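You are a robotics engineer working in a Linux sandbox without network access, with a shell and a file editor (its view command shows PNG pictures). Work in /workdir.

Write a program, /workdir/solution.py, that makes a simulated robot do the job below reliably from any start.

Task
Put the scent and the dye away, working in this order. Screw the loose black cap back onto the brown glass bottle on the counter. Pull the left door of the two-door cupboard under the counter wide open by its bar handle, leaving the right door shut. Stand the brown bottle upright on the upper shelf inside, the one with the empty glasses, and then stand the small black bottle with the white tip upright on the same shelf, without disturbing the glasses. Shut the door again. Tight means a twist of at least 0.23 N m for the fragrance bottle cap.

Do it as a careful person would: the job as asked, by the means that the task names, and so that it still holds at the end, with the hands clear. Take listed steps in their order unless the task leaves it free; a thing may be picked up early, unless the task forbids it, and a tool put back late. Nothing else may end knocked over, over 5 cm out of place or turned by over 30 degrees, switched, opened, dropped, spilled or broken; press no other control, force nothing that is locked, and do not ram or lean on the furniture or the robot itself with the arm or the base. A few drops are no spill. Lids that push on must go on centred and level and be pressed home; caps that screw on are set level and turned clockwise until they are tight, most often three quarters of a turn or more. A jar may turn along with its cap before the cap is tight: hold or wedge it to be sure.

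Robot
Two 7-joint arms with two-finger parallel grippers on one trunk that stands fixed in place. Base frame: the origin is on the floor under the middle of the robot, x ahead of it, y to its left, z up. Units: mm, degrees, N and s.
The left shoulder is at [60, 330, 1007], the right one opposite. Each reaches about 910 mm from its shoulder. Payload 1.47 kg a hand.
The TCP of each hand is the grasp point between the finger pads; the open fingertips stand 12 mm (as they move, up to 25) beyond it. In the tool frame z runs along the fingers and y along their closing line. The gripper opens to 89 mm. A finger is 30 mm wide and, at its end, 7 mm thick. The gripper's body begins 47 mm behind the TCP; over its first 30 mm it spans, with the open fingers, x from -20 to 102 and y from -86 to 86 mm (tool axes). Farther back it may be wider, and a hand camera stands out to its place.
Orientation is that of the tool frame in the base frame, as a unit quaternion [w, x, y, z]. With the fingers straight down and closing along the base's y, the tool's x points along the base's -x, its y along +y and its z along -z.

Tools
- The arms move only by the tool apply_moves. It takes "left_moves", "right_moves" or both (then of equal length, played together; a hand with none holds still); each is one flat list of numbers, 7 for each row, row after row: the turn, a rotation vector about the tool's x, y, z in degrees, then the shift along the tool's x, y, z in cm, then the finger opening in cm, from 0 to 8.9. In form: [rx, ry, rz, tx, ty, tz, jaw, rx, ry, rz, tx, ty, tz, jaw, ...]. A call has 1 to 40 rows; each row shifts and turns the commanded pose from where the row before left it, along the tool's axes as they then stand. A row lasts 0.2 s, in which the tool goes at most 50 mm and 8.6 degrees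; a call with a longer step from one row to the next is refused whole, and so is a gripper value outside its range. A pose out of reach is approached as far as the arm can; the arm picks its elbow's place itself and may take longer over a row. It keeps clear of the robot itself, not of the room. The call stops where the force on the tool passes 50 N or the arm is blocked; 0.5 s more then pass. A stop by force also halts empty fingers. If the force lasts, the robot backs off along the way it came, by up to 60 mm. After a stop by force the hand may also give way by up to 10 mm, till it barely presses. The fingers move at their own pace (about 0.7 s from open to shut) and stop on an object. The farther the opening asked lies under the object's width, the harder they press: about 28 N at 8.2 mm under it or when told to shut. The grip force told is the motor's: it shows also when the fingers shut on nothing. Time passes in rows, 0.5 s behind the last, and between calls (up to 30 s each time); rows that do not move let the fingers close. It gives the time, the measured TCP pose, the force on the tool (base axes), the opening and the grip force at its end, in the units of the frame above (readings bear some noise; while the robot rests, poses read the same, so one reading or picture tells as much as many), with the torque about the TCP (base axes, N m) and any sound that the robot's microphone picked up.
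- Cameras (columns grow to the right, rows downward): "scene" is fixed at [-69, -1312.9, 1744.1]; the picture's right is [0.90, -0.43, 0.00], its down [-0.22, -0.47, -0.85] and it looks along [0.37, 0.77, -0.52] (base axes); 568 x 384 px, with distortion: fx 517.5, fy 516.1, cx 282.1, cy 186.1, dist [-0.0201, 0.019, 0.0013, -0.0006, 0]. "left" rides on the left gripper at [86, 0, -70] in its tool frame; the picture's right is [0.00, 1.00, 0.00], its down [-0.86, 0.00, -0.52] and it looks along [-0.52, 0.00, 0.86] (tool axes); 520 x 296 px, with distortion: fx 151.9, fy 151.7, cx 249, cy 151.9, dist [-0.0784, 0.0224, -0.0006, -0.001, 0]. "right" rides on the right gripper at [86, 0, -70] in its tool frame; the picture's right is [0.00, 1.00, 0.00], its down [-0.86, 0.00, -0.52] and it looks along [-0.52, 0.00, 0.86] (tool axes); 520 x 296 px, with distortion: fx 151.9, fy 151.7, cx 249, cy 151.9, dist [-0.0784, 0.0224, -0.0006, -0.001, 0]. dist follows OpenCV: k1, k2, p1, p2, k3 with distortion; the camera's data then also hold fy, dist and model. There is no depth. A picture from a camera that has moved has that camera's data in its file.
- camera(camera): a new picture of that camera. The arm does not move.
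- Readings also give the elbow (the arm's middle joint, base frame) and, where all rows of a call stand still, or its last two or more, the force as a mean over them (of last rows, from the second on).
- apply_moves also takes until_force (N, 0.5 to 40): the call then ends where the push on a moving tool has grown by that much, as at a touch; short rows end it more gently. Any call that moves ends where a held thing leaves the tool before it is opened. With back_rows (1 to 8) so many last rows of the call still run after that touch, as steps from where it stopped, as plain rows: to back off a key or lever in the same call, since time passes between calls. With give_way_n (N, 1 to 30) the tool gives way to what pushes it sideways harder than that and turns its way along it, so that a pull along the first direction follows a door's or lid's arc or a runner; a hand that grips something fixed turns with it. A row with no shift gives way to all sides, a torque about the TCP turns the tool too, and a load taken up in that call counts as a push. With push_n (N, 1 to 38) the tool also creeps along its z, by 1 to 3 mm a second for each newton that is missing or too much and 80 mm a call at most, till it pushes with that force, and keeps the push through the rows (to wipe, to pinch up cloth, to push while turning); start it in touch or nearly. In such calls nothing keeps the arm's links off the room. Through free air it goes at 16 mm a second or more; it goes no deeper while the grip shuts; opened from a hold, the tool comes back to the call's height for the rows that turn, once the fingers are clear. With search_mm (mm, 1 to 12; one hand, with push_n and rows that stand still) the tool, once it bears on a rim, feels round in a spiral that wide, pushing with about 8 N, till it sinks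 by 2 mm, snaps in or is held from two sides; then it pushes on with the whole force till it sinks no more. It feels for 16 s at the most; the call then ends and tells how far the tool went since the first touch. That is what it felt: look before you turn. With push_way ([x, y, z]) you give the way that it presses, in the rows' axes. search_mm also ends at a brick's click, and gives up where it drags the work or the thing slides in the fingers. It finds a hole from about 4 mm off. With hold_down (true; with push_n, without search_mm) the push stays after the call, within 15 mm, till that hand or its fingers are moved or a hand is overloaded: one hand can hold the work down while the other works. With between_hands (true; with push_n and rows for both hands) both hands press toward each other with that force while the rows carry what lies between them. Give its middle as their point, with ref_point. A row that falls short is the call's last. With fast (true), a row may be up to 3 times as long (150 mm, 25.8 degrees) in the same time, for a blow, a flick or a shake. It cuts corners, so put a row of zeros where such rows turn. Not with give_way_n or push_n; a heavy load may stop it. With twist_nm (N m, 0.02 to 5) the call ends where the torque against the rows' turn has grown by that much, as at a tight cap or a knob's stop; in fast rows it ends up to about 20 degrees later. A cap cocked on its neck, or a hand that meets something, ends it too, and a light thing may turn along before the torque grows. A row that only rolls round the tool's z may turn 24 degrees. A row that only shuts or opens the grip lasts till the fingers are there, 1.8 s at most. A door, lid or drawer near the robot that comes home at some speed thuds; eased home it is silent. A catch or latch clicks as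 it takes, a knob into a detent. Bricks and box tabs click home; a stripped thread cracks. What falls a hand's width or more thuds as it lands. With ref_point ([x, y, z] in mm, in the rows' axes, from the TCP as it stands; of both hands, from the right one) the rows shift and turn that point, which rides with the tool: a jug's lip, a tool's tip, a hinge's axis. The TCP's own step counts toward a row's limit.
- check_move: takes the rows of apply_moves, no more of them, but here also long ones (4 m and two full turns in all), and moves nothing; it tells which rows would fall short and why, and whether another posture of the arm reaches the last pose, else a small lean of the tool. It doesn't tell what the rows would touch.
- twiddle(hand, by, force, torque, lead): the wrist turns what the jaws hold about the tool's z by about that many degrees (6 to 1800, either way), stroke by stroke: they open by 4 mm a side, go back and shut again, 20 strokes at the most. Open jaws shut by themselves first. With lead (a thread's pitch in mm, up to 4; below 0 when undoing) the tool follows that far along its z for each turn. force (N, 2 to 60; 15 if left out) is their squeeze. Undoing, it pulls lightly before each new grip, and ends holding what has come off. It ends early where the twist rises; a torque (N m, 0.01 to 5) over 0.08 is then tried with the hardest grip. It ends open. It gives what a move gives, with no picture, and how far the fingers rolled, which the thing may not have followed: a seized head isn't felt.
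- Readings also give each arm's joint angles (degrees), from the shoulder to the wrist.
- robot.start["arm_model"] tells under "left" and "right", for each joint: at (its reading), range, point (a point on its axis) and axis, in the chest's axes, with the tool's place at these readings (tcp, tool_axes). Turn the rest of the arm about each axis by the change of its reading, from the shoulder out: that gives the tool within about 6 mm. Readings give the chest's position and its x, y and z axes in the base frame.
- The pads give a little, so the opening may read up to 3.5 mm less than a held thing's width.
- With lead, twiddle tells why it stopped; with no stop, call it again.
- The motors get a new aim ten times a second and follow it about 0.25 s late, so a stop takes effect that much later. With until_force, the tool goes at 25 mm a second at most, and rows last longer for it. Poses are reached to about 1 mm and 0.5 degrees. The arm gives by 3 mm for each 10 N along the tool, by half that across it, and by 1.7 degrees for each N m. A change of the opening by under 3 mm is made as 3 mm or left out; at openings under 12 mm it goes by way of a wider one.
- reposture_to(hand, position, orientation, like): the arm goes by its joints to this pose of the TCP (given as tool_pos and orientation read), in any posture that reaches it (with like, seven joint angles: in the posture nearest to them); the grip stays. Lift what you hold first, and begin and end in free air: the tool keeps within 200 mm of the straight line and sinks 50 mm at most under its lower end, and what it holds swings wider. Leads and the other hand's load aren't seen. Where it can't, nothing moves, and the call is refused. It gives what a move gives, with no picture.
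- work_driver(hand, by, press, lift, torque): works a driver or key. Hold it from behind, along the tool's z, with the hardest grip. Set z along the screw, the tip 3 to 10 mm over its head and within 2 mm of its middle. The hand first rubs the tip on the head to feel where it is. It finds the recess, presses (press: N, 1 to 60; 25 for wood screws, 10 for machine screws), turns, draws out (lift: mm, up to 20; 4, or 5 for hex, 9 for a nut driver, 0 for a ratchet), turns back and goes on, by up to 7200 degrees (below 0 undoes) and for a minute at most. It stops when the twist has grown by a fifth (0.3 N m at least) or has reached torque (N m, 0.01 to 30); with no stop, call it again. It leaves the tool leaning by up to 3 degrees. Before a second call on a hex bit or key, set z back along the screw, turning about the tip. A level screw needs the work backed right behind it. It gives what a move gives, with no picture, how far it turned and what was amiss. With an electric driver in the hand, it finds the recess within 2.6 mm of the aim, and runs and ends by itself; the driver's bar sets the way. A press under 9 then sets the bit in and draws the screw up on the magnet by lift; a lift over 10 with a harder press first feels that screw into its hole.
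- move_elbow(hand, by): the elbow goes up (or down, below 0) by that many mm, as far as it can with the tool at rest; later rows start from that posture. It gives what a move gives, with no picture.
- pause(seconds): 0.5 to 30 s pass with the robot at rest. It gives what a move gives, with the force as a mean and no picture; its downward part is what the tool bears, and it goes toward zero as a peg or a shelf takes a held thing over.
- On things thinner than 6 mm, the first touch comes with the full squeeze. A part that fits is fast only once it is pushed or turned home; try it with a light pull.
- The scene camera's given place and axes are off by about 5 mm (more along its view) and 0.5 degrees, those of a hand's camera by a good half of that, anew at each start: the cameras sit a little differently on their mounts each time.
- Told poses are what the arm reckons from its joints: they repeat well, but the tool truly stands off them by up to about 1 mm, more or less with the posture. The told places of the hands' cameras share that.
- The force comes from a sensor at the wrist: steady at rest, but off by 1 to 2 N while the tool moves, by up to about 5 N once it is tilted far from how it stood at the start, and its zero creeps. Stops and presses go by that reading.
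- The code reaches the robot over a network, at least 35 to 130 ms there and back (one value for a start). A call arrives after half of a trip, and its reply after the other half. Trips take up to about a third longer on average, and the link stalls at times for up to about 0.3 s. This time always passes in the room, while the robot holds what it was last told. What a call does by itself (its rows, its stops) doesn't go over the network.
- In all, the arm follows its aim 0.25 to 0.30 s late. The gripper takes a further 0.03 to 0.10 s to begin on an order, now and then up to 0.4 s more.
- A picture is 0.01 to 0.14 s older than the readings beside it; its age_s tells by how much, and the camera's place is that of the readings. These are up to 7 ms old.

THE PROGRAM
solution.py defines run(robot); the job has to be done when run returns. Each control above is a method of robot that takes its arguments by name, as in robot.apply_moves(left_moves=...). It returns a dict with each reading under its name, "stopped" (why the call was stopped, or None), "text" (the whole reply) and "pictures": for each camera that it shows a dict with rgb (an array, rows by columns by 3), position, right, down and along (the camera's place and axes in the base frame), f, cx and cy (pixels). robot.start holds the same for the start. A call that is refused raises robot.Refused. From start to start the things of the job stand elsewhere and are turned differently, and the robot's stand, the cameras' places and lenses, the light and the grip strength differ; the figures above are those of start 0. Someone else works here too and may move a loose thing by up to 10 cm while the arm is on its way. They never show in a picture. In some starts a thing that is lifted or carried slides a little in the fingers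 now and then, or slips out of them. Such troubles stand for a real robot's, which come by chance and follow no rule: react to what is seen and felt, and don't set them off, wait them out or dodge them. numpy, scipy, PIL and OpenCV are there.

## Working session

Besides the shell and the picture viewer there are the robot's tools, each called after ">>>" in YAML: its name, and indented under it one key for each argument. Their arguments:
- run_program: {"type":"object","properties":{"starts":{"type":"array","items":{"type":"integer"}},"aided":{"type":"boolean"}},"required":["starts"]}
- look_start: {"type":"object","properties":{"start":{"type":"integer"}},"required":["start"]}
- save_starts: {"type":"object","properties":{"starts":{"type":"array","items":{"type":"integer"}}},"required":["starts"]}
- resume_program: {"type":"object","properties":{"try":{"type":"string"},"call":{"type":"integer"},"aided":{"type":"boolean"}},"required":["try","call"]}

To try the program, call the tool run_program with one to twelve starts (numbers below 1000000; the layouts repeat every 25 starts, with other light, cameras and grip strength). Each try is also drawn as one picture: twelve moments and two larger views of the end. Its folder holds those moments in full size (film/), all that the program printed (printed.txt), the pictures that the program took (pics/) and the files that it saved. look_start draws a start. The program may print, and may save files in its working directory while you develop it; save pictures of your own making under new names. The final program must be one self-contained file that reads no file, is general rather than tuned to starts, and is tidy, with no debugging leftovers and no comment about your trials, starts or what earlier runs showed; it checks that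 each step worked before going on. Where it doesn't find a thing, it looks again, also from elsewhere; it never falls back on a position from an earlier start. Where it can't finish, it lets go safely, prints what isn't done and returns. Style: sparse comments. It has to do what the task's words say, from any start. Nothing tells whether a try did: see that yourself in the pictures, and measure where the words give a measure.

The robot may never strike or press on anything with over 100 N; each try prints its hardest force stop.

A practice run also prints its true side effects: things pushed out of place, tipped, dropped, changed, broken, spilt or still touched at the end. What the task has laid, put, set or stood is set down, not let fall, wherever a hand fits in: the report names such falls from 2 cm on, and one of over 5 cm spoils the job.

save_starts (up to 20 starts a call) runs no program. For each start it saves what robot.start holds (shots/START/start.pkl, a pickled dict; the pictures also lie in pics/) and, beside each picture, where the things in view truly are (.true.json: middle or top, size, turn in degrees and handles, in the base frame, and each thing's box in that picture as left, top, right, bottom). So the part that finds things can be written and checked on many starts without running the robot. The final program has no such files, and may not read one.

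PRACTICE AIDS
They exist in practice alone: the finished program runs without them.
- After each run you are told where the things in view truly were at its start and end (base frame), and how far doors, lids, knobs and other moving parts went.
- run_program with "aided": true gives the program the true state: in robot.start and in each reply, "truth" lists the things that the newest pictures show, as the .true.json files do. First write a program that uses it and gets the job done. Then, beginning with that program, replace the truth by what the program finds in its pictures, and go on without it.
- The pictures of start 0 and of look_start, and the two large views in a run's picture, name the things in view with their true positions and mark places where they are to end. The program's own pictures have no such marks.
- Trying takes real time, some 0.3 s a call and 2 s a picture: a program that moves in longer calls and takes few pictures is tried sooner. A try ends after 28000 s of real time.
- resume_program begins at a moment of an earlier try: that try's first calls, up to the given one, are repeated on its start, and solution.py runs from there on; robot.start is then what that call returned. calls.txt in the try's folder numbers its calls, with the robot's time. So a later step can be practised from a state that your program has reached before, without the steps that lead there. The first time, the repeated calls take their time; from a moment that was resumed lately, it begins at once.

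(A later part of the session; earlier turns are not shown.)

```bash
cd /workdir; cat dev/src/d_sight.py
```

```text
# Looks of the things from the foot up: height, radius, and how the part below counts as dark low, dark high, white.
PROFILE = {'bottle': [(0, 22, 0, 0, 0), (9, 23, 1, 0, 0), (50, 23, .25, 0, 0), (62, 23, .3, 1, 0), (80, 10, .3, 1, 0),
                      (94, 10, 0, .7, 0), (95, 13, 0, 0, 0), (106, 13, 0, 0, 0)],
           'dye': [(0, 13.5, 0, 0, 0), (17, 14, 1, 0, 0), (43, 14, .06, .06, 0), (63, 14, 0, 1, 0), (64, 11, 0, 1, 0),
                   (82, 10, 0, 0, 1), (95, 2, 0, 0, 1)],
           'cap': [(0, 14, 0, 0, 0), (17, 14, 1, 1, 0)]}
SHAPE = {'open bottle': [(0, 22.5), (66, 23.3), (81, 10.8), (100, 10.8), (100.1, 9)],
         'bottle': [(0, 22.5), (66, 23.3), (81, 10.8), (87, 10.8), (87.1, 14), (105, 13.9)],
         'dye': [(0, 13.3), (60.5, 13.8), (63, 11.1), (77.5, 11), (89, 3.7), (96, 2.5)]}
CHANCE_FIT = {'bottle': .15, 'dye': .22, 'cap': .47}
DEEPEST = 390.  # no hand reaches farther in over the counter
CIRCLE = rot_z(np.arange(0, 360, 15))[:, :, 0]


def ramp(x, zero, one):
    return np.clip((x - zero) / (one - zero), 0, 1)


def peak_of(score):
    """Row and column of the highest value, to a fraction of a cell."""
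    at = np.array(np.unravel_index(np.argmax(score), score.shape))
    fine = at.astype(float)
    for axis, step in enumerate(np.eye(score.ndim, dtype=int)):
        if 0 < at[axis] < score.shape[axis] - 1:
            a, b, c = (score[tuple(at + k * step)] for k in (-1, 0, 1))
            fine[axis] += (c - a) / (2 * (2 * b - a - c) + 1e-9)
    return fine


def outline(shape, feet, ups, eye):
    """Both ends of short strokes along the rims and sides of a round thing at each pose, and which the eye sees."""
    z, r = np.array(SHAPE[shape], np.float32).T
    high = ((eye - feet) * ups).sum(1, keepdims=True)
    out = eye - feet - high * ups
    far = np.linalg.norm(out, axis=1, keepdims=True) + 1e-3
    axes = np.stack([out / far, np.cross(ups, out / far), ups], 1).astype(np.float32)
    turn = np.linspace(0, 2 * np.pi, 25)
    lines = [(radius * np.cos(turn), radius * np.sin(turn), height + 0 * far) for height, radius in zip(z, r)]
    for z0, z1, r0, r1 in zip(z, z[1:], r, r[1:]):
        f = np.linspace(0, 1, int((z1 - z0) / 5) + 1)
        cos = (r0 + (r1 - r0) / (z1 - z0) * (high - z0)) / far
        cos[np.abs(cos) >= 1] = np.nan
        radius = r0 + f * (r1 - r0)
        lines += [(radius * cos, radius * side * np.sqrt(1 - cos ** 2), z0 + f * (z1 - z0)) for side in (-1, 1)]
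    lines = [np.stack(np.broadcast_arrays(*line), -1).astype(np.float32) for line in lines]
    a, b = (np.concatenate([line[:, part] for line in lines], 1) for part in (slice(-1), slice(1, None)))
    seen, a, b = np.isfinite(a[..., 0]), np.nan_to_num(a), np.nan_to_num(b)
    way = np.c_[far, 0 * far, high][:, None].astype(np.float32) - (a + b) / 2
    way /= np.linalg.norm(way, axis=2, keepdims=True)
    for step in (2, 6, 15, 30, 55):
        x = (a + b) / 2 + step * way
        seen &= np.hypot(x[..., 0], x[..., 1]) > np.interp(x[..., 2], z, r, 0, 0) - .35
    return feet[:, None] + a @ axes, feet[:, None] + b @ axes, seen


class View:
    """A picture with its camera; `free` marks the pixels that the robot (given as balls) leaves free."""

    def __init__(self, data, balls):
        self.rgb = np.asarray(data['rgb'], np.float32)
        self.at = np.array(data['position'], float)
        self.axes = np.array([data['right'], data['down'], data['along']], float)
        self.lens = np.array([[data['f'], 0, data['cx']], [0, data.get('fy', data['f']), data['cy']], [0, 0, 1.]])
        self.warp = np.array(data.get('dist', np.zeros(5)), float)
        self.size = self.rgb.shape[1::-1]
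        w, h = self.size[0] // 2, self.size[1] // 2
        self.sight = self.rays(np.stack(np.meshgrid(np.arange(w), np.arange(h)), -1) * 2 + .5).astype(np.float32)
        free = np.ones((h, w), np.uint8)
        for *centre, r in balls:
            to = np.array(centre) - self.at
            r += 2.5 + .008 * np.linalg.norm(to)
            if to @ to > (r + 25) ** 2:
                free[self.sight @ to.astype(np.float32) > np.sqrt(to @ to - r * r)] = 0
        self.free = self.enlarged(cv2.morphologyEx(free, cv2.MORPH_OPEN, np.ones((5, 5), np.uint8)))

    def enlarged(self, half):
        return cv2.resize(half.astype(np.float32), self.size, interpolation=cv2.INTER_NEAREST)

    def rays(self, pixels):
        flat = cv2.undistortPointsIter(np.reshape(pixels, (-1, 1, 2)).astype(float), self.lens, self.warp, None, None,
                                       (3, 20, 1e-6))[:, 0]
        way = np.c_[flat, np.ones(len(flat))] @ self.axes
        return (way / np.linalg.norm(way, axis=1)[:, None]).reshape(np.shape(pixels)[:-1] + (3,))

    def on_plane(self, rays, z):
        return self.at + rays * ((z - self.at[2]) / np.minimum(rays[..., 2:], -1e-3))

    def project(self, X):
        c = (X - self.at) @ self.axes.T
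        x, y = (np.clip(c[..., i] / np.maximum(c[..., 2], 1e-3), -2.6, 2.6) for i in (0, 1))
        k1, k2, p1, p2, k3 = self.warp
        r = x * x + y * y
        g = np.maximum(1 + r * (k1 + r * (k2 + r * k3)), .7)
        bent = np.stack([x * g + 2 * p1 * x * y + p2 * (r + 2 * x * x), y * g + p1 * (r + 2 * y * y) + 2 * p2 * x * y], -1)
        return bent * self.lens.diagonal()[:2] + self.lens[:2, 2]

    def sample(self, image, X):
        """The image's values at the points X (rows by columns by 3); zero outside the picture."""
        return cv2.remap(image, self.project(X).astype(np.float32), None, cv2.INTER_LINEAR)

    def warmth(self):
        """About 1 on wood and 0 on grey or white, whatever the colour of the light."""
        red, _, blue = np.moveaxis(cv2.GaussianBlur(self.rgb, (0, 0), .8), 2, 0)
        lit = (self.free > 0) & (red > np.percentile(red, 40)) & (red < 250)
        warm = red - blue * np.percentile(red[lit] / (blue[lit] + 1), 12)
        return warm / max(np.percentile(warm[lit], 92), 8)

    def region(self, cupboard, z, u, v):
        """Free pixels that look at a level rectangle of the cupboard's frame."""
        p = cupboard.local(self.on_plane(self.sight, z))
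        return self.free * self.enlarged((p[..., 0] > u[0]) & (p[..., 0] < u[1]) & (p[..., 1] > v[0]) & (p[..., 1] < v[1])) > 0

    def shades(self, ground):
        """How brown, how black, how much darker and how white each pixel is, against the ground pixels' colour."""
        ratio = self.rgb / np.maximum(np.median(self.rgb[ground], 0), 1)
        glare = cv2.medianBlur(np.where(ground, np.clip(ratio[..., 1], 1, 2.5) * 100, 100).astype(np.uint8), 31) / np.float32(100)
        red, green, blue = np.moveaxis(ratio, 2, 0) / glare
        reddish = ramp((red - green) / (red + green + .15), .06, .2)
        brown = ramp(green, .7, .4) * (.25 + .75 * reddish)
        white = ramp(blue / (red + .01), 1.02, 1.12) * ramp(green, .5, .7)
        return brown, ramp(green, .66, .4) * (1 - reddish), ramp(green, .8, .45), white

    def drawn(self, name, foot):
        """The thing's picture in four layers (dark low, dark high, white, all) and the corner of this cut-out."""
        rings = self.project(np.array([foot + z * UP + r * CIRCLE for z, r, *_ in PROFILE[name]]))
        corner = np.floor(rings.min((0, 1))).astype(int) - 8
        w, h = np.minimum(np.ceil(rings.max((0, 1))).astype(int) + 9 - corner, 400)
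        layers = np.zeros((3 * h, 3 * w, 4), np.float32)
        for a, b, (_, _, *shade) in zip(rings, rings[1:], PROFILE[name][1:]):
            outline = cv2.convexHull(np.round((np.vstack([a, b]) - corner) * 3 + 1).astype(np.int32))
            cv2.fillConvexPoly(layers, outline, (*shade, 1))
        return cv2.split(cv2.resize(layers, (w, h), interpolation=cv2.INTER_AREA)), corner

    def hiding(self, name, foot):
        """The pixels that a thing takes up."""
        layers, corner = self.drawn(name, foot)
        return cv2.dilate(cv2.warpAffine(layers[3], np.c_[np.eye(2), corner], self.size), np.ones((3, 3))) > .2

    def match(self, name, foot, dark, dim, white, free):
        """Fit a thing that stands about at foot to the shades; gives how well it fits (0 to 1) and its foot."""
        middle = SIZE[name][1] * .4 * UP
        for spread in (1., .3, .1):
            if np.linalg.norm(foot + middle - self.at) < 60 or not self.shows(foot + middle):
                return 0., foot
            (low, high, tip, inside), corner = self.drawn(name, foot)
            rim = int(np.clip(np.sqrt(inside.sum()) / 6, 4 if name == 'cap' else 3, 6))
            light = tip + cv2.dilate(inside, cv2.getStructuringElement(cv2.MORPH_ELLIPSE, (2 * rim + 1,) * 2)) - inside
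            play = int(spread * max(inside.shape) / 2) + 2

            def mean(image, part):
                cut = cv2.warpAffine(image, np.c_[np.eye(2), play - corner], np.add(part.shape[::-1], 2 * play))
                return cv2.matchTemplate(cut, part / (part.sum() + 1e-3), cv2.TM_CCORR)

            parts = [(dark, low), (dark, high), (white, tip)]
            weights = [min(part.sum() / inside.sum(), .15) for _, part in parts]
            score = np.prod([(np.abs(mean(shade * free, part)) / np.maximum(mean(free, part), .8)) ** (weight / sum(weights))
                             for (shade, part), weight in zip(parts, weights) if weight], 0)
            score -= mean(dim * free, light) + np.maximum(.75 - mean(free, light), 0)
            pixel = self.project(foot + middle) + peak_of(score)[::-1] - play
            foot = self.on_plane(self.rays(pixel), foot[2] + middle[2]) - middle
        return float(score.max()), foot

    def edges(self, blur):
        """The direction of the brightness slope as a doubled angle, about 1 long on a clear edge."""
        light = np.log(cv2.GaussianBlur(self.rgb, (0, 0), blur) + 25)
        dx, dy = (cv2.Sobel(light, -1, *order) / 8 for order in ((1, 0), (0, 1)))
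        field = np.stack([(dx * dx - dy * dy).sum(2), (2 * dx * dy).sum(2)], -1)
        return field / (np.linalg.norm(field, axis=2, keepdims=True) + (.1 / blur) ** 2)

    def fit_outline(self, shape, poses, low, high, count):
        """The numbers between low and high for which poses (feet, ups) lays an outline best on edges; and how well."""
        x = RNG.uniform(low, high, (count, len(low)))
        spread = .6 * np.subtract(high, low) / count ** (1 / 3)
        for blur, keep in ((2.2, 60), (1.5, 30), (1., 15), (.7, 10), (.7, 0)):
            a, b, seen = outline(shape, *poses(x), self.at)
            edge = self.sample(self.edges(blur), (a + b) / 2)
            dx, dy = np.moveaxis(self.project(b) - self.project(a), -1, 0)
            length = np.hypot(dx, dy) + 1e-6
            along = (((dy * dy - dx * dx) * edge[..., 0] - 2 * dx * dy * edge[..., 1]) / length * seen).sum(1)
            whole = (length * seen).sum(1) + 1e-3
            order = np.argsort(-along / whole ** .3)
            best, share = x[order[0]], along[order[0]] / whole[order[0]]
            x = x[order[:keep]]
            x = np.vstack([x, np.clip(RNG.normal(np.repeat(x, 10, 0), spread), low, high)])
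            spread *= .6
        return best, share

    def find_upright(self, shape, foot, play):
        """How far off the foot a thing is seen to stand, within play, and how clearly."""
        return self.fit_outline(shape, lambda x: (foot + x, UP + 0 * x), -np.array(play), play, 700)

    def shows(self, points):
        pixels = self.project(points)
        return bool((pixels > 0).all() and (pixels < self.size).all())

    def sightings(self, names, cupboard, expected=()):
        """For each of the things, the places on the counter where this view shows it, as (fit, foot)."""
        ground = self.region(cupboard, TOP, TOP_U, TOP_V)
        if ground.sum() < 1500:
            return {name: [] for name in names}
        brown, black, dim, white = self.shades(ground)
        found, free = {}, self.free
        for name in (name for name in PROFILE if name in names):
            dark = brown if name == 'bottle' else black
            _, _, stats, centres = cv2.connectedComponentsWithStats(((dark * free > .5) & ground).astype(np.uint8))
            blobs = [i for i in 1 + np.argsort(-stats[1:, 4])[:12] if stats[i, 4] > 4]
            lift = SIZE[name][1] * .35
            feet = [self.on_plane(self.rays(centres[i]), TOP + lift) - lift * UP for i in blobs]
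            fits = []
            for foot in feet + ([expected[name]] if name in expected else []):
                fit, foot = self.match(name, foot, dark, dim if name == 'cap' else (dim + dark) / 2, white, free)
                fit += .17 * (name in expected and np.linalg.norm(foot - expected[name]) < 25)
                if fit > CHANCE_FIT[name] and cupboard.bears(foot, 0) and cupboard.local(foot)[0] < DEEPEST:
                    fits.append((fit, foot))
            found[name] = sorted(fits, key=lambda f: -f[0])
            if fits and found[name][0][0] > CHANCE_FIT[name] + .14:
                free = free * ~self.hiding(name, found[name][0][1])
        return found


def find_cupboard(views):
    """Lay the counter top over the wood seen in the views, then fit its edges; None if it is not there."""
    warmth = [view.warmth() for view in views]
    cells = np.arange(-1800, 1801, 15.)
    grid = np.stack([*np.meshgrid(cells, cells, indexing='ij'), np.full((len(cells),) * 2, TOP - 5)], -1)
    seen = [view.sample(view.free, grid) for view in views]
    wood = sum((ramp(view.sample(warm, grid), .35, .7) - .5) * free for view, warm, free in zip(views, warmth, seen))
    wood = wood / np.maximum(sum(seen), 1)
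    box = np.array([np.ptp(TOP_V), np.ptp(TOP_U)]) // 30 * 2 + 1
    best = (0,)
    for yaw in range(-88, 89, 2):
        turned = cv2.warpAffine(wood, cv2.getRotationMatrix2D(((len(cells) - 1) / 2,) * 2, -yaw, 1), wood.shape)
        inner, outer = (cv2.boxFilter(turned, -1, tuple(map(int, box + k)), normalize=False, borderType=0) for k in (0, 12))
        score = np.where(cells[:, None] > 0, 2 * inner - outer, 0)
        i, j = np.unravel_index(np.argmax(score), score.shape)
        best = max(best, (score[i, j], yaw, cells[i], cells[j]))
    if best[0] < .12 * box.prod():
        return None
    pose = np.array([*(rot_z(best[1]) @ (best[2] - np.mean(TOP_U), best[3] - np.mean(TOP_V), 0))[:2], best[1]])
    for play in (130, 60, 45):
        points, outward, trust = map(np.concatenate, zip(*(
            counter_edge(view, warm, Cupboard(*pose), play) for view, warm in zip(views, warmth))))
        if len(points) < 15:
            return None
        edge = np.where(outward > 0, (TOP_U[1], TOP_V[1], 0), (TOP_U[0], TOP_V[0], 0))

        def misses(x):
            return np.r_[((Cupboard(*x).local(points) - edge) * outward).sum(1) * trust, (x - pose) / 200]

        pose = optimize.least_squares(misses, pose, loss='soft_l1' if play > 100 else 'cauchy', x_scale=(1, 1, .1)).x
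    return Cupboard(*pose)


def counter_edge(view, warmth, cupboard, play):
    """Points where the wood ends, with the outward way (cupboard frame) of their side and the trust in them."""
    found = []
    across = np.linspace(-play, play, 101)
    for axis, side in ((0, 0), (1, 0), (1, 1), (0, 1)):
        limits, out = (TOP_U, TOP_V), np.eye(3)[axis] * (2 * side - 1)
        along = np.arange(limits[1 - axis][0] + 20, 170 if axis and side else limits[1 - axis][1] - 40, 12 if axis else 20)
        faces = side == 0 and cupboard.local(view.at)[axis] < limits[axis][0]
        P = np.outer(along, np.eye(3)[1 - axis]) + np.eye(3)[axis] * limits[axis][side] + UP * (TOP - TOP_THICK * faces)
        X = cupboard.at(*np.moveaxis(P[:, None] + across[:, None] * out, -1, 0))
        level = view.sample(warmth, X)
        if side:  # the walls shade the wood beside them
            light = view.sample(view.rgb[..., 0], X) + 1
            level *= np.median(light[:, :20], 1, keepdims=True) / light
        for x, w, free in zip(X, level, view.sample(view.free, X).min(1)):
            inner, outer = np.median(w[:20]), np.median(w[-20:])
            if free > .99 and inner - outer > .3:
                point = x[np.argmax(np.cumsum(w - (inner + outer) / 2))] + (x[1] - x[0]) / 2
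                way = point - view.at
                slant = abs(way[2]) / np.hypot(way[2], way @ rot_z(cupboard.yaw) @ out)
                found.append((point, out, slant / (2 + .007 * np.linalg.norm(way))))
    return [np.reshape([f[i] for f in found], shape) for i, shape in enumerate(((-1, 3), (-1, 3), (-1,)))]


def find_things(views, cupboard, names):
    """The feet of those things on the counter that the views agree on."""
    sightings = [view.sightings(names, cupboard) for view in views]
    things = {}
    for name in names:
        best = .08
        for _, foot in (sighting for seen in sightings for sighting in seen[name]):
            support, feet = 0., []
            for view, seen in zip(views, sightings):
                near = [(fit, other) for fit, other in seen[name] if np.linalg.norm(other - foot) < 45]
                if near:
                    support += near[0][0] - CHANCE_FIT[name]
                    feet.append((near[0][1], near[0][0] / np.linalg.norm(foot - view.at) ** 2))
                elif view.sample(view.free, foot + 10 * UP + 25 * CIRCLE[None]).min() > .5:
                    support -= .12
            if support > best:
                best, things[name] = support, np.average([f for f, _ in feet], 0, [w for _, w in feet])
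    return things


def find_clutter(views, cupboard, things):
    """Blocks for all else on the counter: the space through which no view sees bare wood."""
    u, v, levels = np.arange(0, 540, 10.), np.arange(-760, 470, 10.), (8, 35, 65, 100, 160)
    bare, taken = np.zeros((2, len(levels) - 1, len(u), len(v)), bool)
    for view in views:
        ground = view.region(cupboard, TOP, TOP_U, TOP_V)
        if ground.sum() < 1500:
            continue
        light = cv2.GaussianBlur(view.rgb[..., 0], (0, 0), .8) + 1
        tint = view.warmth() / light
        around = cv2.medianBlur(np.where(ground, light - 1, np.median(light[ground])).astype(np.uint8), 61)
        odd = (tint < .72 * np.median(tint[ground])) | (light < .8 * around)
        mine = sum((view.hiding(name, foot) for name, foot in things.items() if view.shows(foot)), np.zeros(odd.shape))
        free = view.free * (cv2.dilate(mine, np.ones((11, 11))) == 0)
        for i, z in enumerate(levels[:-1]):
            X = cupboard.at(u[:, None], v, TOP + z)
            bare[i] |= view.sample(view.free * ~odd, X) > .9
            taken[i] |= view.sample(free * odd, X) > .5
    solid = taken & ~bare
    count, labels = cv2.connectedComponents(cv2.morphologyEx(solid[0].astype(np.uint8), cv2.MORPH_OPEN, np.ones((3, 3))))
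    blocks = []
    for cells in (labels == k for k in range(1, count)):
        i, j = np.nonzero(cells)
        centre, size, yaw = cv2.minAreaRect(np.c_[u[i], v[j]].astype(np.float32))
        top = levels[np.argmin([(level & cells).sum() > .15 * len(i) for level in solid] + [False])]
        blocks.append(block(cupboard.at(*centre, 0), cupboard.yaw + yaw, np.array(size) / 2, (TOP, TOP + top), 15))
    return blocks


def upright_lines(view, feet, z, offsets):
    """Brightness beside upright lines, by line, piece of height and offset across the view; and which pieces show."""
    to = feet[:, :2] - view.at[:2]
    across = np.c_[to[:, 1], -to[:, 0], np.zeros(len(to))] / np.linalg.norm(to, axis=1)[:, None]
    X = feet[:, None, None] + np.linspace(*z, 24)[:, None, None] * UP + np.array(offsets)[:, None] * across[:, None, None]
    X = X.reshape(len(feet), -1, 3)
    light, free = (view.sample(image, X).reshape(len(feet), 4, 6, -1) for image in (np.log(view.rgb.mean(2) + 10), view.free))
    return light.mean(2), free.min((2, 3)) > .9


def bar_fit(view, feet):
    """How clearly both sides of an upright bar handle show at each of the feet."""
    light, shown = upright_lines(view, feet, (BAR_Z[0] + 6, BAR_Z[1] - 6), (-7.6, -4.4, 4.4, 7.6))
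    sides = (np.minimum(np.abs(light[..., 1::2] - light[..., ::2]), .4) * shown[..., None]).sum(1)
    return np.sqrt(sides.prod(1)) / np.maximum(shown.sum(1), 2)


def find_handles(view, cupboard):
    """The cupboard moved sideways till both bars and the gap between the shut doors lie as seen, or None."""
    shifts = np.arange(-80, 80, .5)
    left, right, gap = (cupboard.at(u, v + shifts, 0) for u, v in ((BAR_U, BAR_V), (BAR_U, RIGHT_BAR_V), (0, -DOOR_WIDTH)))
    light, shown = upright_lines(view, gap, (560, 850), (-4, 0, 4))
    crack = (np.clip(light[..., ::2].min(2) - light[..., 1], 0, .3) * shown).sum(1) / np.maximum(shown.sum(1), 2)
    score = sum(ndimage.gaussian_filter1d(part, 3) for part in (bar_fit(view, left), bar_fit(view, right), crack))
    if score.max() < .15:
        return None
    return Cupboard(*cupboard.at(0, shifts[np.argmax(score)], 0)[:2], cupboard.yaw)
```

```bash
cd /workdir; cat dev/src/e_work.py
```

```text
OTHER = {'left': 'right', 'right': 'left'}
JAW = {'bottle': 76., 'dye': 58., 'cap': 48.}
SAFE_LEAN = {'bottle': 17., 'dye': 11., 'cap': 30.}
BAR_JAW = 42.
SIDE_PITCHES = (12, 20, 28, 36, 44)
Plan = namedtuple('Plan', 'cost hand tag path joints lead spaces travel')


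class NoWay(Trouble):
    """No clear way was found for the arm."""


def raised(pose, by):
    return pose[0] + by * UP, pose[1]


def backed(pose, by):
    return pose[0] - by * pose[1][:, 2], pose[1]


def chain(poses, counts):
    """The poses with so many steps from each to the next."""
    return poses[:1] + [pose for a, b, n in zip(poses, poses[1:], counts) for pose in between(a, b, n)]


def grasp(name, foot, yaw, pitch):
    R = aim(yaw, pitch)
    if name == 'cap':
        return foot + (3.5 + 15 * R[2, 0]) * UP - 24.5 * R[:, 2], R
    return foot + (SIZE[name][1] - 38 if pitch > 60 else .4 * SIZE[name][1]) * UP, R


def way_in(pose):
    """From above down to a grasp on the counter, in six poses."""
    before = backed(pose, 80)
    return chain([raised(before, max(HOVER - before[0][2], 30)), before, pose], (3, 2))


class Workplace:
    """What is known of the room, and the ways of looking, reaching, taking and setting down in it."""

    def __init__(self, robot):
        self.body = Body(robot)
        self.cupboard, self.door, self.clutter = None, 0., []
        self.things, self.load = {}, dict.fromkeys(HANDS)
        self.loose = ['bottle', 'dye', 'cap']
        self.views, self.setbacks, self.trouble = [], 0, None

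    def view(self, camera, pictures=None):
        pictures = pictures or self.body.robot.camera(camera=camera)['pictures']
        balls = []
        for hand in HANDS:
            p, R = self.body.pose(hand)
            space = Space(self.body.arms[hand], self.body.width(hand), [], load=self.load[hand])
            own = np.vstack([space.hand, [(0, y, -64, 24) for y in range(-40, 41, 10)]])
            balls += [space.balls(self.body.joints(hand))[:space.first_palm], np.c_[p + own[:, :3] @ R.T, own[:, 3]]]
        return View(pictures[camera], np.vstack(balls))

    def standing(self):
        held = [load.name for load in self.load.values() if load]
        return [name for name in self.loose if name not in held]

    def survey(self, pictures=None):
        """Find the counter and what stands on it with all cameras, from other places too where need be."""
        views = [self.view(camera, pictures) for camera in ('scene', *HANDS)]
        for hand, ahead in ((None, 0), ('right', 420), ('left', 420), ('right', 600), ('left', 600)):
            if hand and self.cupboard:
                self.attempt(self.hover, hand, ahead)
            elif hand:
                self.body.rows(hand, [[0, 0, 15 if ahead < 500 else -15, 0, 0, 0]] * 2)
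            if hand:
                views += [self.view(hand), self.view('scene')]
            self.cupboard = self.cupboard or find_cupboard(views)
            if self.cupboard:
                things = find_things(views, self.cupboard, self.standing())
                self.things.update(things)
                if len(things) == len(self.standing()):
                    break
        if not self.cupboard:
            raise Trouble('the counter was not found')
        if not self.views:
            self.views, self.clutter = views, find_clutter(views, self.cupboard, things)
        for name in set(self.standing()) - set(things):
            self.things.pop(name, None)

    def where(self, name):
        if name not in self.things:
            raise Trouble(f'the {name} was not found')
        return self.things[name]

    def look(self, hand, wanted, again=True):
        """Update the things from a hand's camera; tells whether all still stand about where they were thought."""
        view, still = self.view(hand), True
        if view.at[2] > HOVER and not self.door:
            self.views.append(view)
        for name, fits in view.sightings(self.standing(), self.cupboard, self.things).items():
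            old = self.things.get(name)
            fits = [foot for fit, foot in fits if fit > CHANCE_FIT[name] + .12 and np.linalg.norm(foot - view.at) < 520
                    and (old is None or np.linalg.norm(foot - old) < 135)
                    and (name == wanted or view.shows(foot + 25 * CIRCLE + SIZE[name][1] * np.arange(2)[:, None, None] * UP))]
            if fits:
                moved = old is None or np.linalg.norm(fits[0] - old) > 16
                if moved or name == wanted:
                    self.things[name] = fits[0]
                still &= not moved
            elif name == wanted and again:
                pose = self.body.pose(hand)
                self.go(hand, [raised(backed(pose, 50), 20)])
                still &= self.look(hand, wanted, False)
                self.go(hand, [pose])
                break
            elif name == wanted:
                raise Trouble(f'the {name} is not where it was')
        return still

    def space(self, hand, jaw, touch=(), load=None, door=None, roof=False, other=None):
        """The room as this arm meets it; its fingers may touch the things named."""
        blocks = self.cupboard.blocks(self.door if door is None else door, touch) + self.clutter
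        for name, foot in self.things.items():
            if not (load and load.name == name):
                margin = 0 if name in touch else 5
                blocks += [block(foot, 0, (0, 0), (foot[2], foot[2] + z), r + margin, name in touch) for r, z in BULK[name]]
        if roof:
            blocks.append(self.cupboard.box(TOP_U, TOP_V, (TOP, TOP + 100)))
        if other is None:
            other = self.balls(OTHER[hand])
        return Space(self.body.arms[hand], jaw, blocks, other, load)

    def balls(self, hand):
        return Space(self.body.arms[hand], self.body.width(hand), [], load=self.load[hand]).balls(self.body.joints(hand))

    def plans(self, hand, candidates, spaces, travel):
        """Ranked plans for candidates of the form (extra cost, tag, tool path)."""
        if not candidates:
            return []
        extra, tags, paths = zip(*candidates)
        return [Plan(cost, hand, tags[i], paths[i], joints, lead, spaces, travel)
                for cost, i, joints, lead in options(spaces, paths, extra, self.body.joints(hand), travel)]

    def approach(self, plans, purpose):
        """Bring the hand to the beginning of the best plan that has a clear way to it."""
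        plans = sorted(plans, key=lambda plan: plan.cost + RNG.normal(0, .25 * self.setbacks))
        for plan in plans[:2] + [plan for plan in plans[2:] if plan.lead][:6] + plans[2:40:10]:
            if plan.lead:
                if not rehearse(plan.travel, self.body.joints(plan.hand), plan.lead):
                    continue
                self.go(plan.hand, thinned([self.body.pose(plan.hand)] + plan.lead), 45)
                if np.abs(self.body.joints(plan.hand) - plan.joints[0]).max() < np.radians(10):
                    return plan
            for _ in range(3):
                way = route(plan.travel, self.body.joints(plan.hand), plan.joints[0])
                if way is None:
                    break
                if self.body.follow(plan.hand, way, plan.travel):
                    self.go(plan.hand, plan.path[:1], 45)
                    return plan
        raise NoWay(f'no way was found {purpose}')

    def go(self, hand, poses, step=30., **how):
        if self.body.move(hand, poses, step, **how):
            raise Trouble(f"the {hand} hand was stopped ({self.body.now['stopped']})")

    def attempt(self, action, *arguments):
        try:
            action(*arguments)
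            return True
        except Trouble as trouble:
            print(f'Trouble: {trouble}.')
            self.trouble = trouble
            return False

    def hover(self, hand, ahead):
        """Hold the hand high, so far from its shoulder toward the counter."""
        shoulder, space = self.body.arms[hand].shoulder, self.space(hand, 89, roof=True)
        to = rot_z(bearing(self.cupboard.at(100, -280, 0) - shoulder))[:, 0]
        candidates = [(0, None, [(shoulder + ahead * to + 170 * UP, aim(bearing(to), pitch, roll))])
                      for pitch in (60, 75) for roll in (0, 150, 180, 210)]
        self.body.jaw[hand] = 89.
        self.approach(self.plans(hand, candidates, [space], space), 'to look over the counter')

    def park(self, hand):
        """Put an idle hand out of the other's way."""
        shoulder = self.body.arms[hand].shoulder
        spot = shoulder + (250, np.sign(shoulder[1]) * 40, 240)
        if np.linalg.norm(self.body.pose(hand)[0] - spot) > 110:
            space = self.space(hand, self.body.jaw[hand], roof=True)
            candidates = [(abs(shift) / 200, None, [(spot + (0, shift, 0), aim(yaw, pitch, roll))]) for shift in (-70, 0, 70)
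                          for yaw in (-40, 0, 40) for pitch in (50, 70, 90) for roll in range(0, 360, 90)]
            self.approach(self.plans(hand, candidates, [space], space), f'to park the {hand} hand')

    def grasp_plans(self, hand, name, pitches, extra=lambda yaw, pitch: 0):
        foot = self.where(name)
        toward = bearing(foot - self.body.arms[hand].shoulder)
        candidates = [(extra(toward + turn, pitch), (toward + turn, pitch), way_in(grasp(name, foot, toward + turn, pitch)))
                      for pitch in pitches for turn in (range(-180, 180, 10) if pitch == 90 else range(-80, 81, 10))]
        spaces = [self.space(hand, JAW[name])] * 4 + [self.space(hand, JAW[name], [name])] * 2
        return self.plans(hand, candidates, spaces, self.space(hand, JAW[name], roof=True))

    def close_in(self, name, planner):
        """Go down to a thing by the best of the planner's plans, looking on the way; gives that plan."""
        for _ in range(4):
            foot, plans = self.where(name), planner()
            for hand in {plan.hand for plan in plans}:
                self.body.jaw[hand] = JAW[name]
            plan = self.approach(plans, f'to the {name}')
            if not self.look(plan.hand, name):
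                continue
            if plan.path[5][1][2, 2] > -.8:
                self.go(plan.hand, [(p + self.things[name] - foot, R) for p, R in plan.path[3:4]])
                if not self.look(plan.hand, name):
                    self.go(plan.hand, plan.path[:1])
                    continue
            plan = plan._replace(path=[(p + self.things[name] - foot, R) for p, R in plan.path])
            self.go(plan.hand, plan.path[5:6], 22)
            return plan
        raise Trouble(f'the {name} kept moving')

    def shut_on(self, hand, name):
        width = self.body.grip(hand, 0)
        if not -5 < width - 2 * SIZE[name][0] < 3:
            raise Trouble(f'the {name} was not gripped (opening {width} mm)')

    def shape(self, name):
        return 'open bottle' if name == 'bottle' and 'cap' in self.loose else name

    def lift(self, hand, name):
        """Take the gripped thing as the hand's load, raise it a little and see that it has come along."""
        p, R = self.body.pose(hand)
        load = self.load[hand] = Load(name, R.T @ (self.things.pop(name) - p) * (1, 0, 1), R.T @ UP)
        if name != 'cap':
            load.seen_off = R.T @ self.view(hand).find_upright(self.shape(name), p + R @ load.foot, (6, 6, 6))[0]
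        self.go(hand, [raised((p, R), CARRY)], 12)
        self.inspect(hand)
        if np.linalg.norm(load.foot - load.gripped[0]) > 12 or load.lean(R) > 9:
            raise Trouble(f'the {name} slid in the fingers')

    def still_held(self, hand):
        if self.body.width(hand) < 18:
            raise Trouble(f'the {self.load[hand].name} slipped out of the fingers')

    def inspect(self, hand):
        """Look how the load sits in the fingers; tells whether that is still about as thought."""
        load, (p, R) = self.load[hand], self.body.pose(hand)
        self.still_held(hand)
        if load.name == 'cap':
            return True

        def poses(slips):
            feet, ups = load.slid(slips)
            return p + (feet + load.seen_off) @ R.T, ups @ R.T

        foot, up = load.slid(self.view(hand).fit_outline(self.shape(load.name), poses, (-2, -14, -1, -2), (48, 34, 1, 2), 1500)[0])
        if np.linalg.norm(foot - load.foot) < 5 and up @ load.up > np.cos(np.radians(3.5)):
            return True
        load.foot, load.up = foot, up
        return False

    def take(self, name, planner):
        hand = self.close_in(name, planner).hand
        self.shut_on(hand, name)
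        self.lift(hand, name)
        return hand

    def setting_plans(self, hand, load, R, spots, turns, shelf=False):
        """Plans to set a load, now held at R, down at one of the spots (extra cost, foot), turned by one of turns."""
        candidates, R = [], load.levelled(R)
        for extra, foot in spots:
            for turn in turns:
                down = foot - rot_z(turn) @ R @ load.foot, rot_z(turn) @ R
                ahead = rot_z(bearing(down[1][:, 2]))[:, 0]
                for front in (80, 140) * shelf:
                    depth = (self.cupboard.local(foot)[0] + front) / (ahead @ rot_z(self.cupboard.yaw)[:, 0])
                    entry = down[0] + 40 * UP - min(depth, 290) * ahead, down[1]
                    candidates.append((extra, foot, chain([entry, raised(down, 30), down, backed(down, 70), raised(entry, 20)],
                                                          (5, 1, 2, 4))))
                if not shelf:
                    candidates.append((extra, foot, [raised(down, CARRY)] + way_in(down)[::-1]))
        loaded, free = self.space(hand, 2 * SIZE[load.name][0], load=load), self.space(hand, JAW[load.name])
        return self.plans(hand, candidates, [loaded] * (6 if shelf else 1) + [free] * (7 if shelf else 6), loaded)

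    def set_down(self, hand, planner):
        """Carry the hand's load to its place, lower it till it stands, let go, draw back and see it stand."""
        load = self.load[hand]
        for _ in range(4):
            plan = self.approach(planner(), f'to set the {load.name} down')
            if self.inspect(hand):
                break
        else:
            raise Trouble(f'the {load.name} keeps sliding')
        down = int(np.argmin([p[2] for p, _ in plan.path]))
        if down > 1:
            self.go(hand, [plan.path[down - 1]], 35)
        foot = self.stand_up(hand, plan.tag[2])
        self.body.grip(hand, JAW[load.name])
        self.load[hand], self.things[load.name] = None, foot
        stands = load.name == 'cap'
        for pose in (backed(self.body.pose(hand), 70), plan.path[-1]):
            self.go(hand, [pose])
            stands = stands or self.view(hand).find_upright(self.shape(load.name), foot, (10, 10, 5))[1] > .2
        if not stands:
            del self.things[load.name]
            raise Trouble(f'the {load.name} is not seen standing')

    def stand_up(self, hand, ground):
        """Lower the load till it touches the ground, righting it where it has tilted; gives its foot."""
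        load = self.load[hand]
        for tries_left in (3, 2, 1, 0):
            p, R = self.body.pose(hand)
            touched = self.body.shift(hand, (ground - 20 - (p + R @ load.foot)[2]) * UP, 4, until_force=4.)
            self.inspect(hand)
            p, R = self.body.pose(hand)
            foot = np.r_[(p + R @ load.foot)[:2], ground]
            if not touched or (p + R @ load.foot)[2] > ground + 12:
                raise Trouble(f'the {load.name} found no ground')
            if load.lean(R) < 5.5 or not tries_left:
                break
            ways = [[raised((p, R), 8), (foot + 14 * UP - M @ load.foot, M), (foot - M @ load.foot, M)]
                    for M in (load.levelled(R, share) for share in (1, .6, .3))]
            ways = [way for way in ways if rehearse(self.space(hand, JAW[load.name]), self.body.joints(hand), way)]
            if not ways:
                break
            self.go(hand, ways[0][:2], 15)
        if load.lean(R) > SAFE_LEAN[load.name]:
            raise Trouble(f'the {load.name} leans too far to stand')
        return foot

    def spots(self, name, merit, also=()):
        """The best free places on the counter as (cost, foot); merit gives the cost of places for the purpose."""
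        grid = self.cupboard.at(np.arange(TOP_U[0] + 45, 200, 15.)[:, None], np.arange(-690, 200, 20.), TOP)
        feet = np.vstack([*grid, *also])
        cost = merit(feet) + self.crowding(name, feet)
        best = []
        for i in np.argsort(cost):
            if len(best) < 8 and all(np.linalg.norm(feet[i] - foot) > 35 for _, foot in best):
                best.append((cost[i], feet[i]))
        return best

    def crowding(self, name, feet):
        others = [post(foot, *SIZE[other]) for other, foot in self.things.items() if other != name]
        room = distance_to(feet + 5 * UP, others + self.clutter + [self.cupboard.box((588, 600), TOP_V, (0, 2000))])
        return 3 * ramp(room, 135, 60) + 20 * (room < 50) + ramp(self.cupboard.local(feet)[:, 0] - TOP_U[0], 65, 15)

    def reach_of(self, hand, feet):
        return np.linalg.norm((feet - self.body.arms[hand].shoulder)[..., :2], axis=-1)

    def put_on_counter(self, hand, merit, also=()):
        load = self.load[hand]
        spots = self.spots(load.name, merit, also)
        self.set_down(hand, lambda: self.setting_plans(hand, load, self.body.pose(hand)[1], spots, range(-60, 61, 10)))

    def put_down(self, hand):
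        """Put the load on the counter, right below if there is room."""
        p, R = self.body.pose(hand)
        below = np.r_[(p + R @ self.load[hand].foot)[:2], TOP]

        def merit(feet):
            way = np.linalg.norm(feet - below, axis=-1)
            return way / 200 + (way > 1) * (4 + 6 * ramp(self.reach_of(hand, feet), 650, 720))

        self.put_on_counter(hand, merit, [below] if self.cupboard.bears(below, 24) else [])

    def fetch(self, name, merit):
        """Bring a thing to a better place on the counter, with whichever hand can."""
        old = self.where(name)

        def elsewhere(feet):
            return merit(feet) + 2 * (np.linalg.norm(feet - old, axis=-1) < 25)

        spot = self.spots(name, elsewhere)[0][1]
        hands = [hand for hand in HANDS if max(self.reach_of(hand, np.array([spot, old]))) < 890]
        pitches = (90, 76, 62) if name == 'cap' else (*SIDE_PITCHES, 90)

        def fitting(hand):
            far = self.reach_of(hand, spot)
            return lambda yaw, pitch: 5 * (far > 910 - 2.6 * pitch) + (name == 'cap') * (90 - pitch) / 50

        hand = self.take(name, lambda: [plan for hand in hands for plan in self.grasp_plans(hand, name, pitches, fitting(hand))])
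        self.put_on_counter(hand, elsewhere)

    def make_room(self):
        """Move one of the things that stand close together to a free place."""
        for name in (name for name in ('dye', 'bottle', 'cap') if name in self.standing() and name in self.things):
            foot = self.things[name]

            def merit(feet):
                reach = np.min([self.reach_of(hand, feet) for hand in HANDS], 0)
                return np.linalg.norm(feet - foot, axis=-1) / 400 + 6 * ramp(reach, 640, 720)

            if any(0 < np.linalg.norm(other - foot) < 125 for other in self.things.values()):
                if self.attempt(self.fetch, name, merit):
                    break
                self.clear_hands()
```

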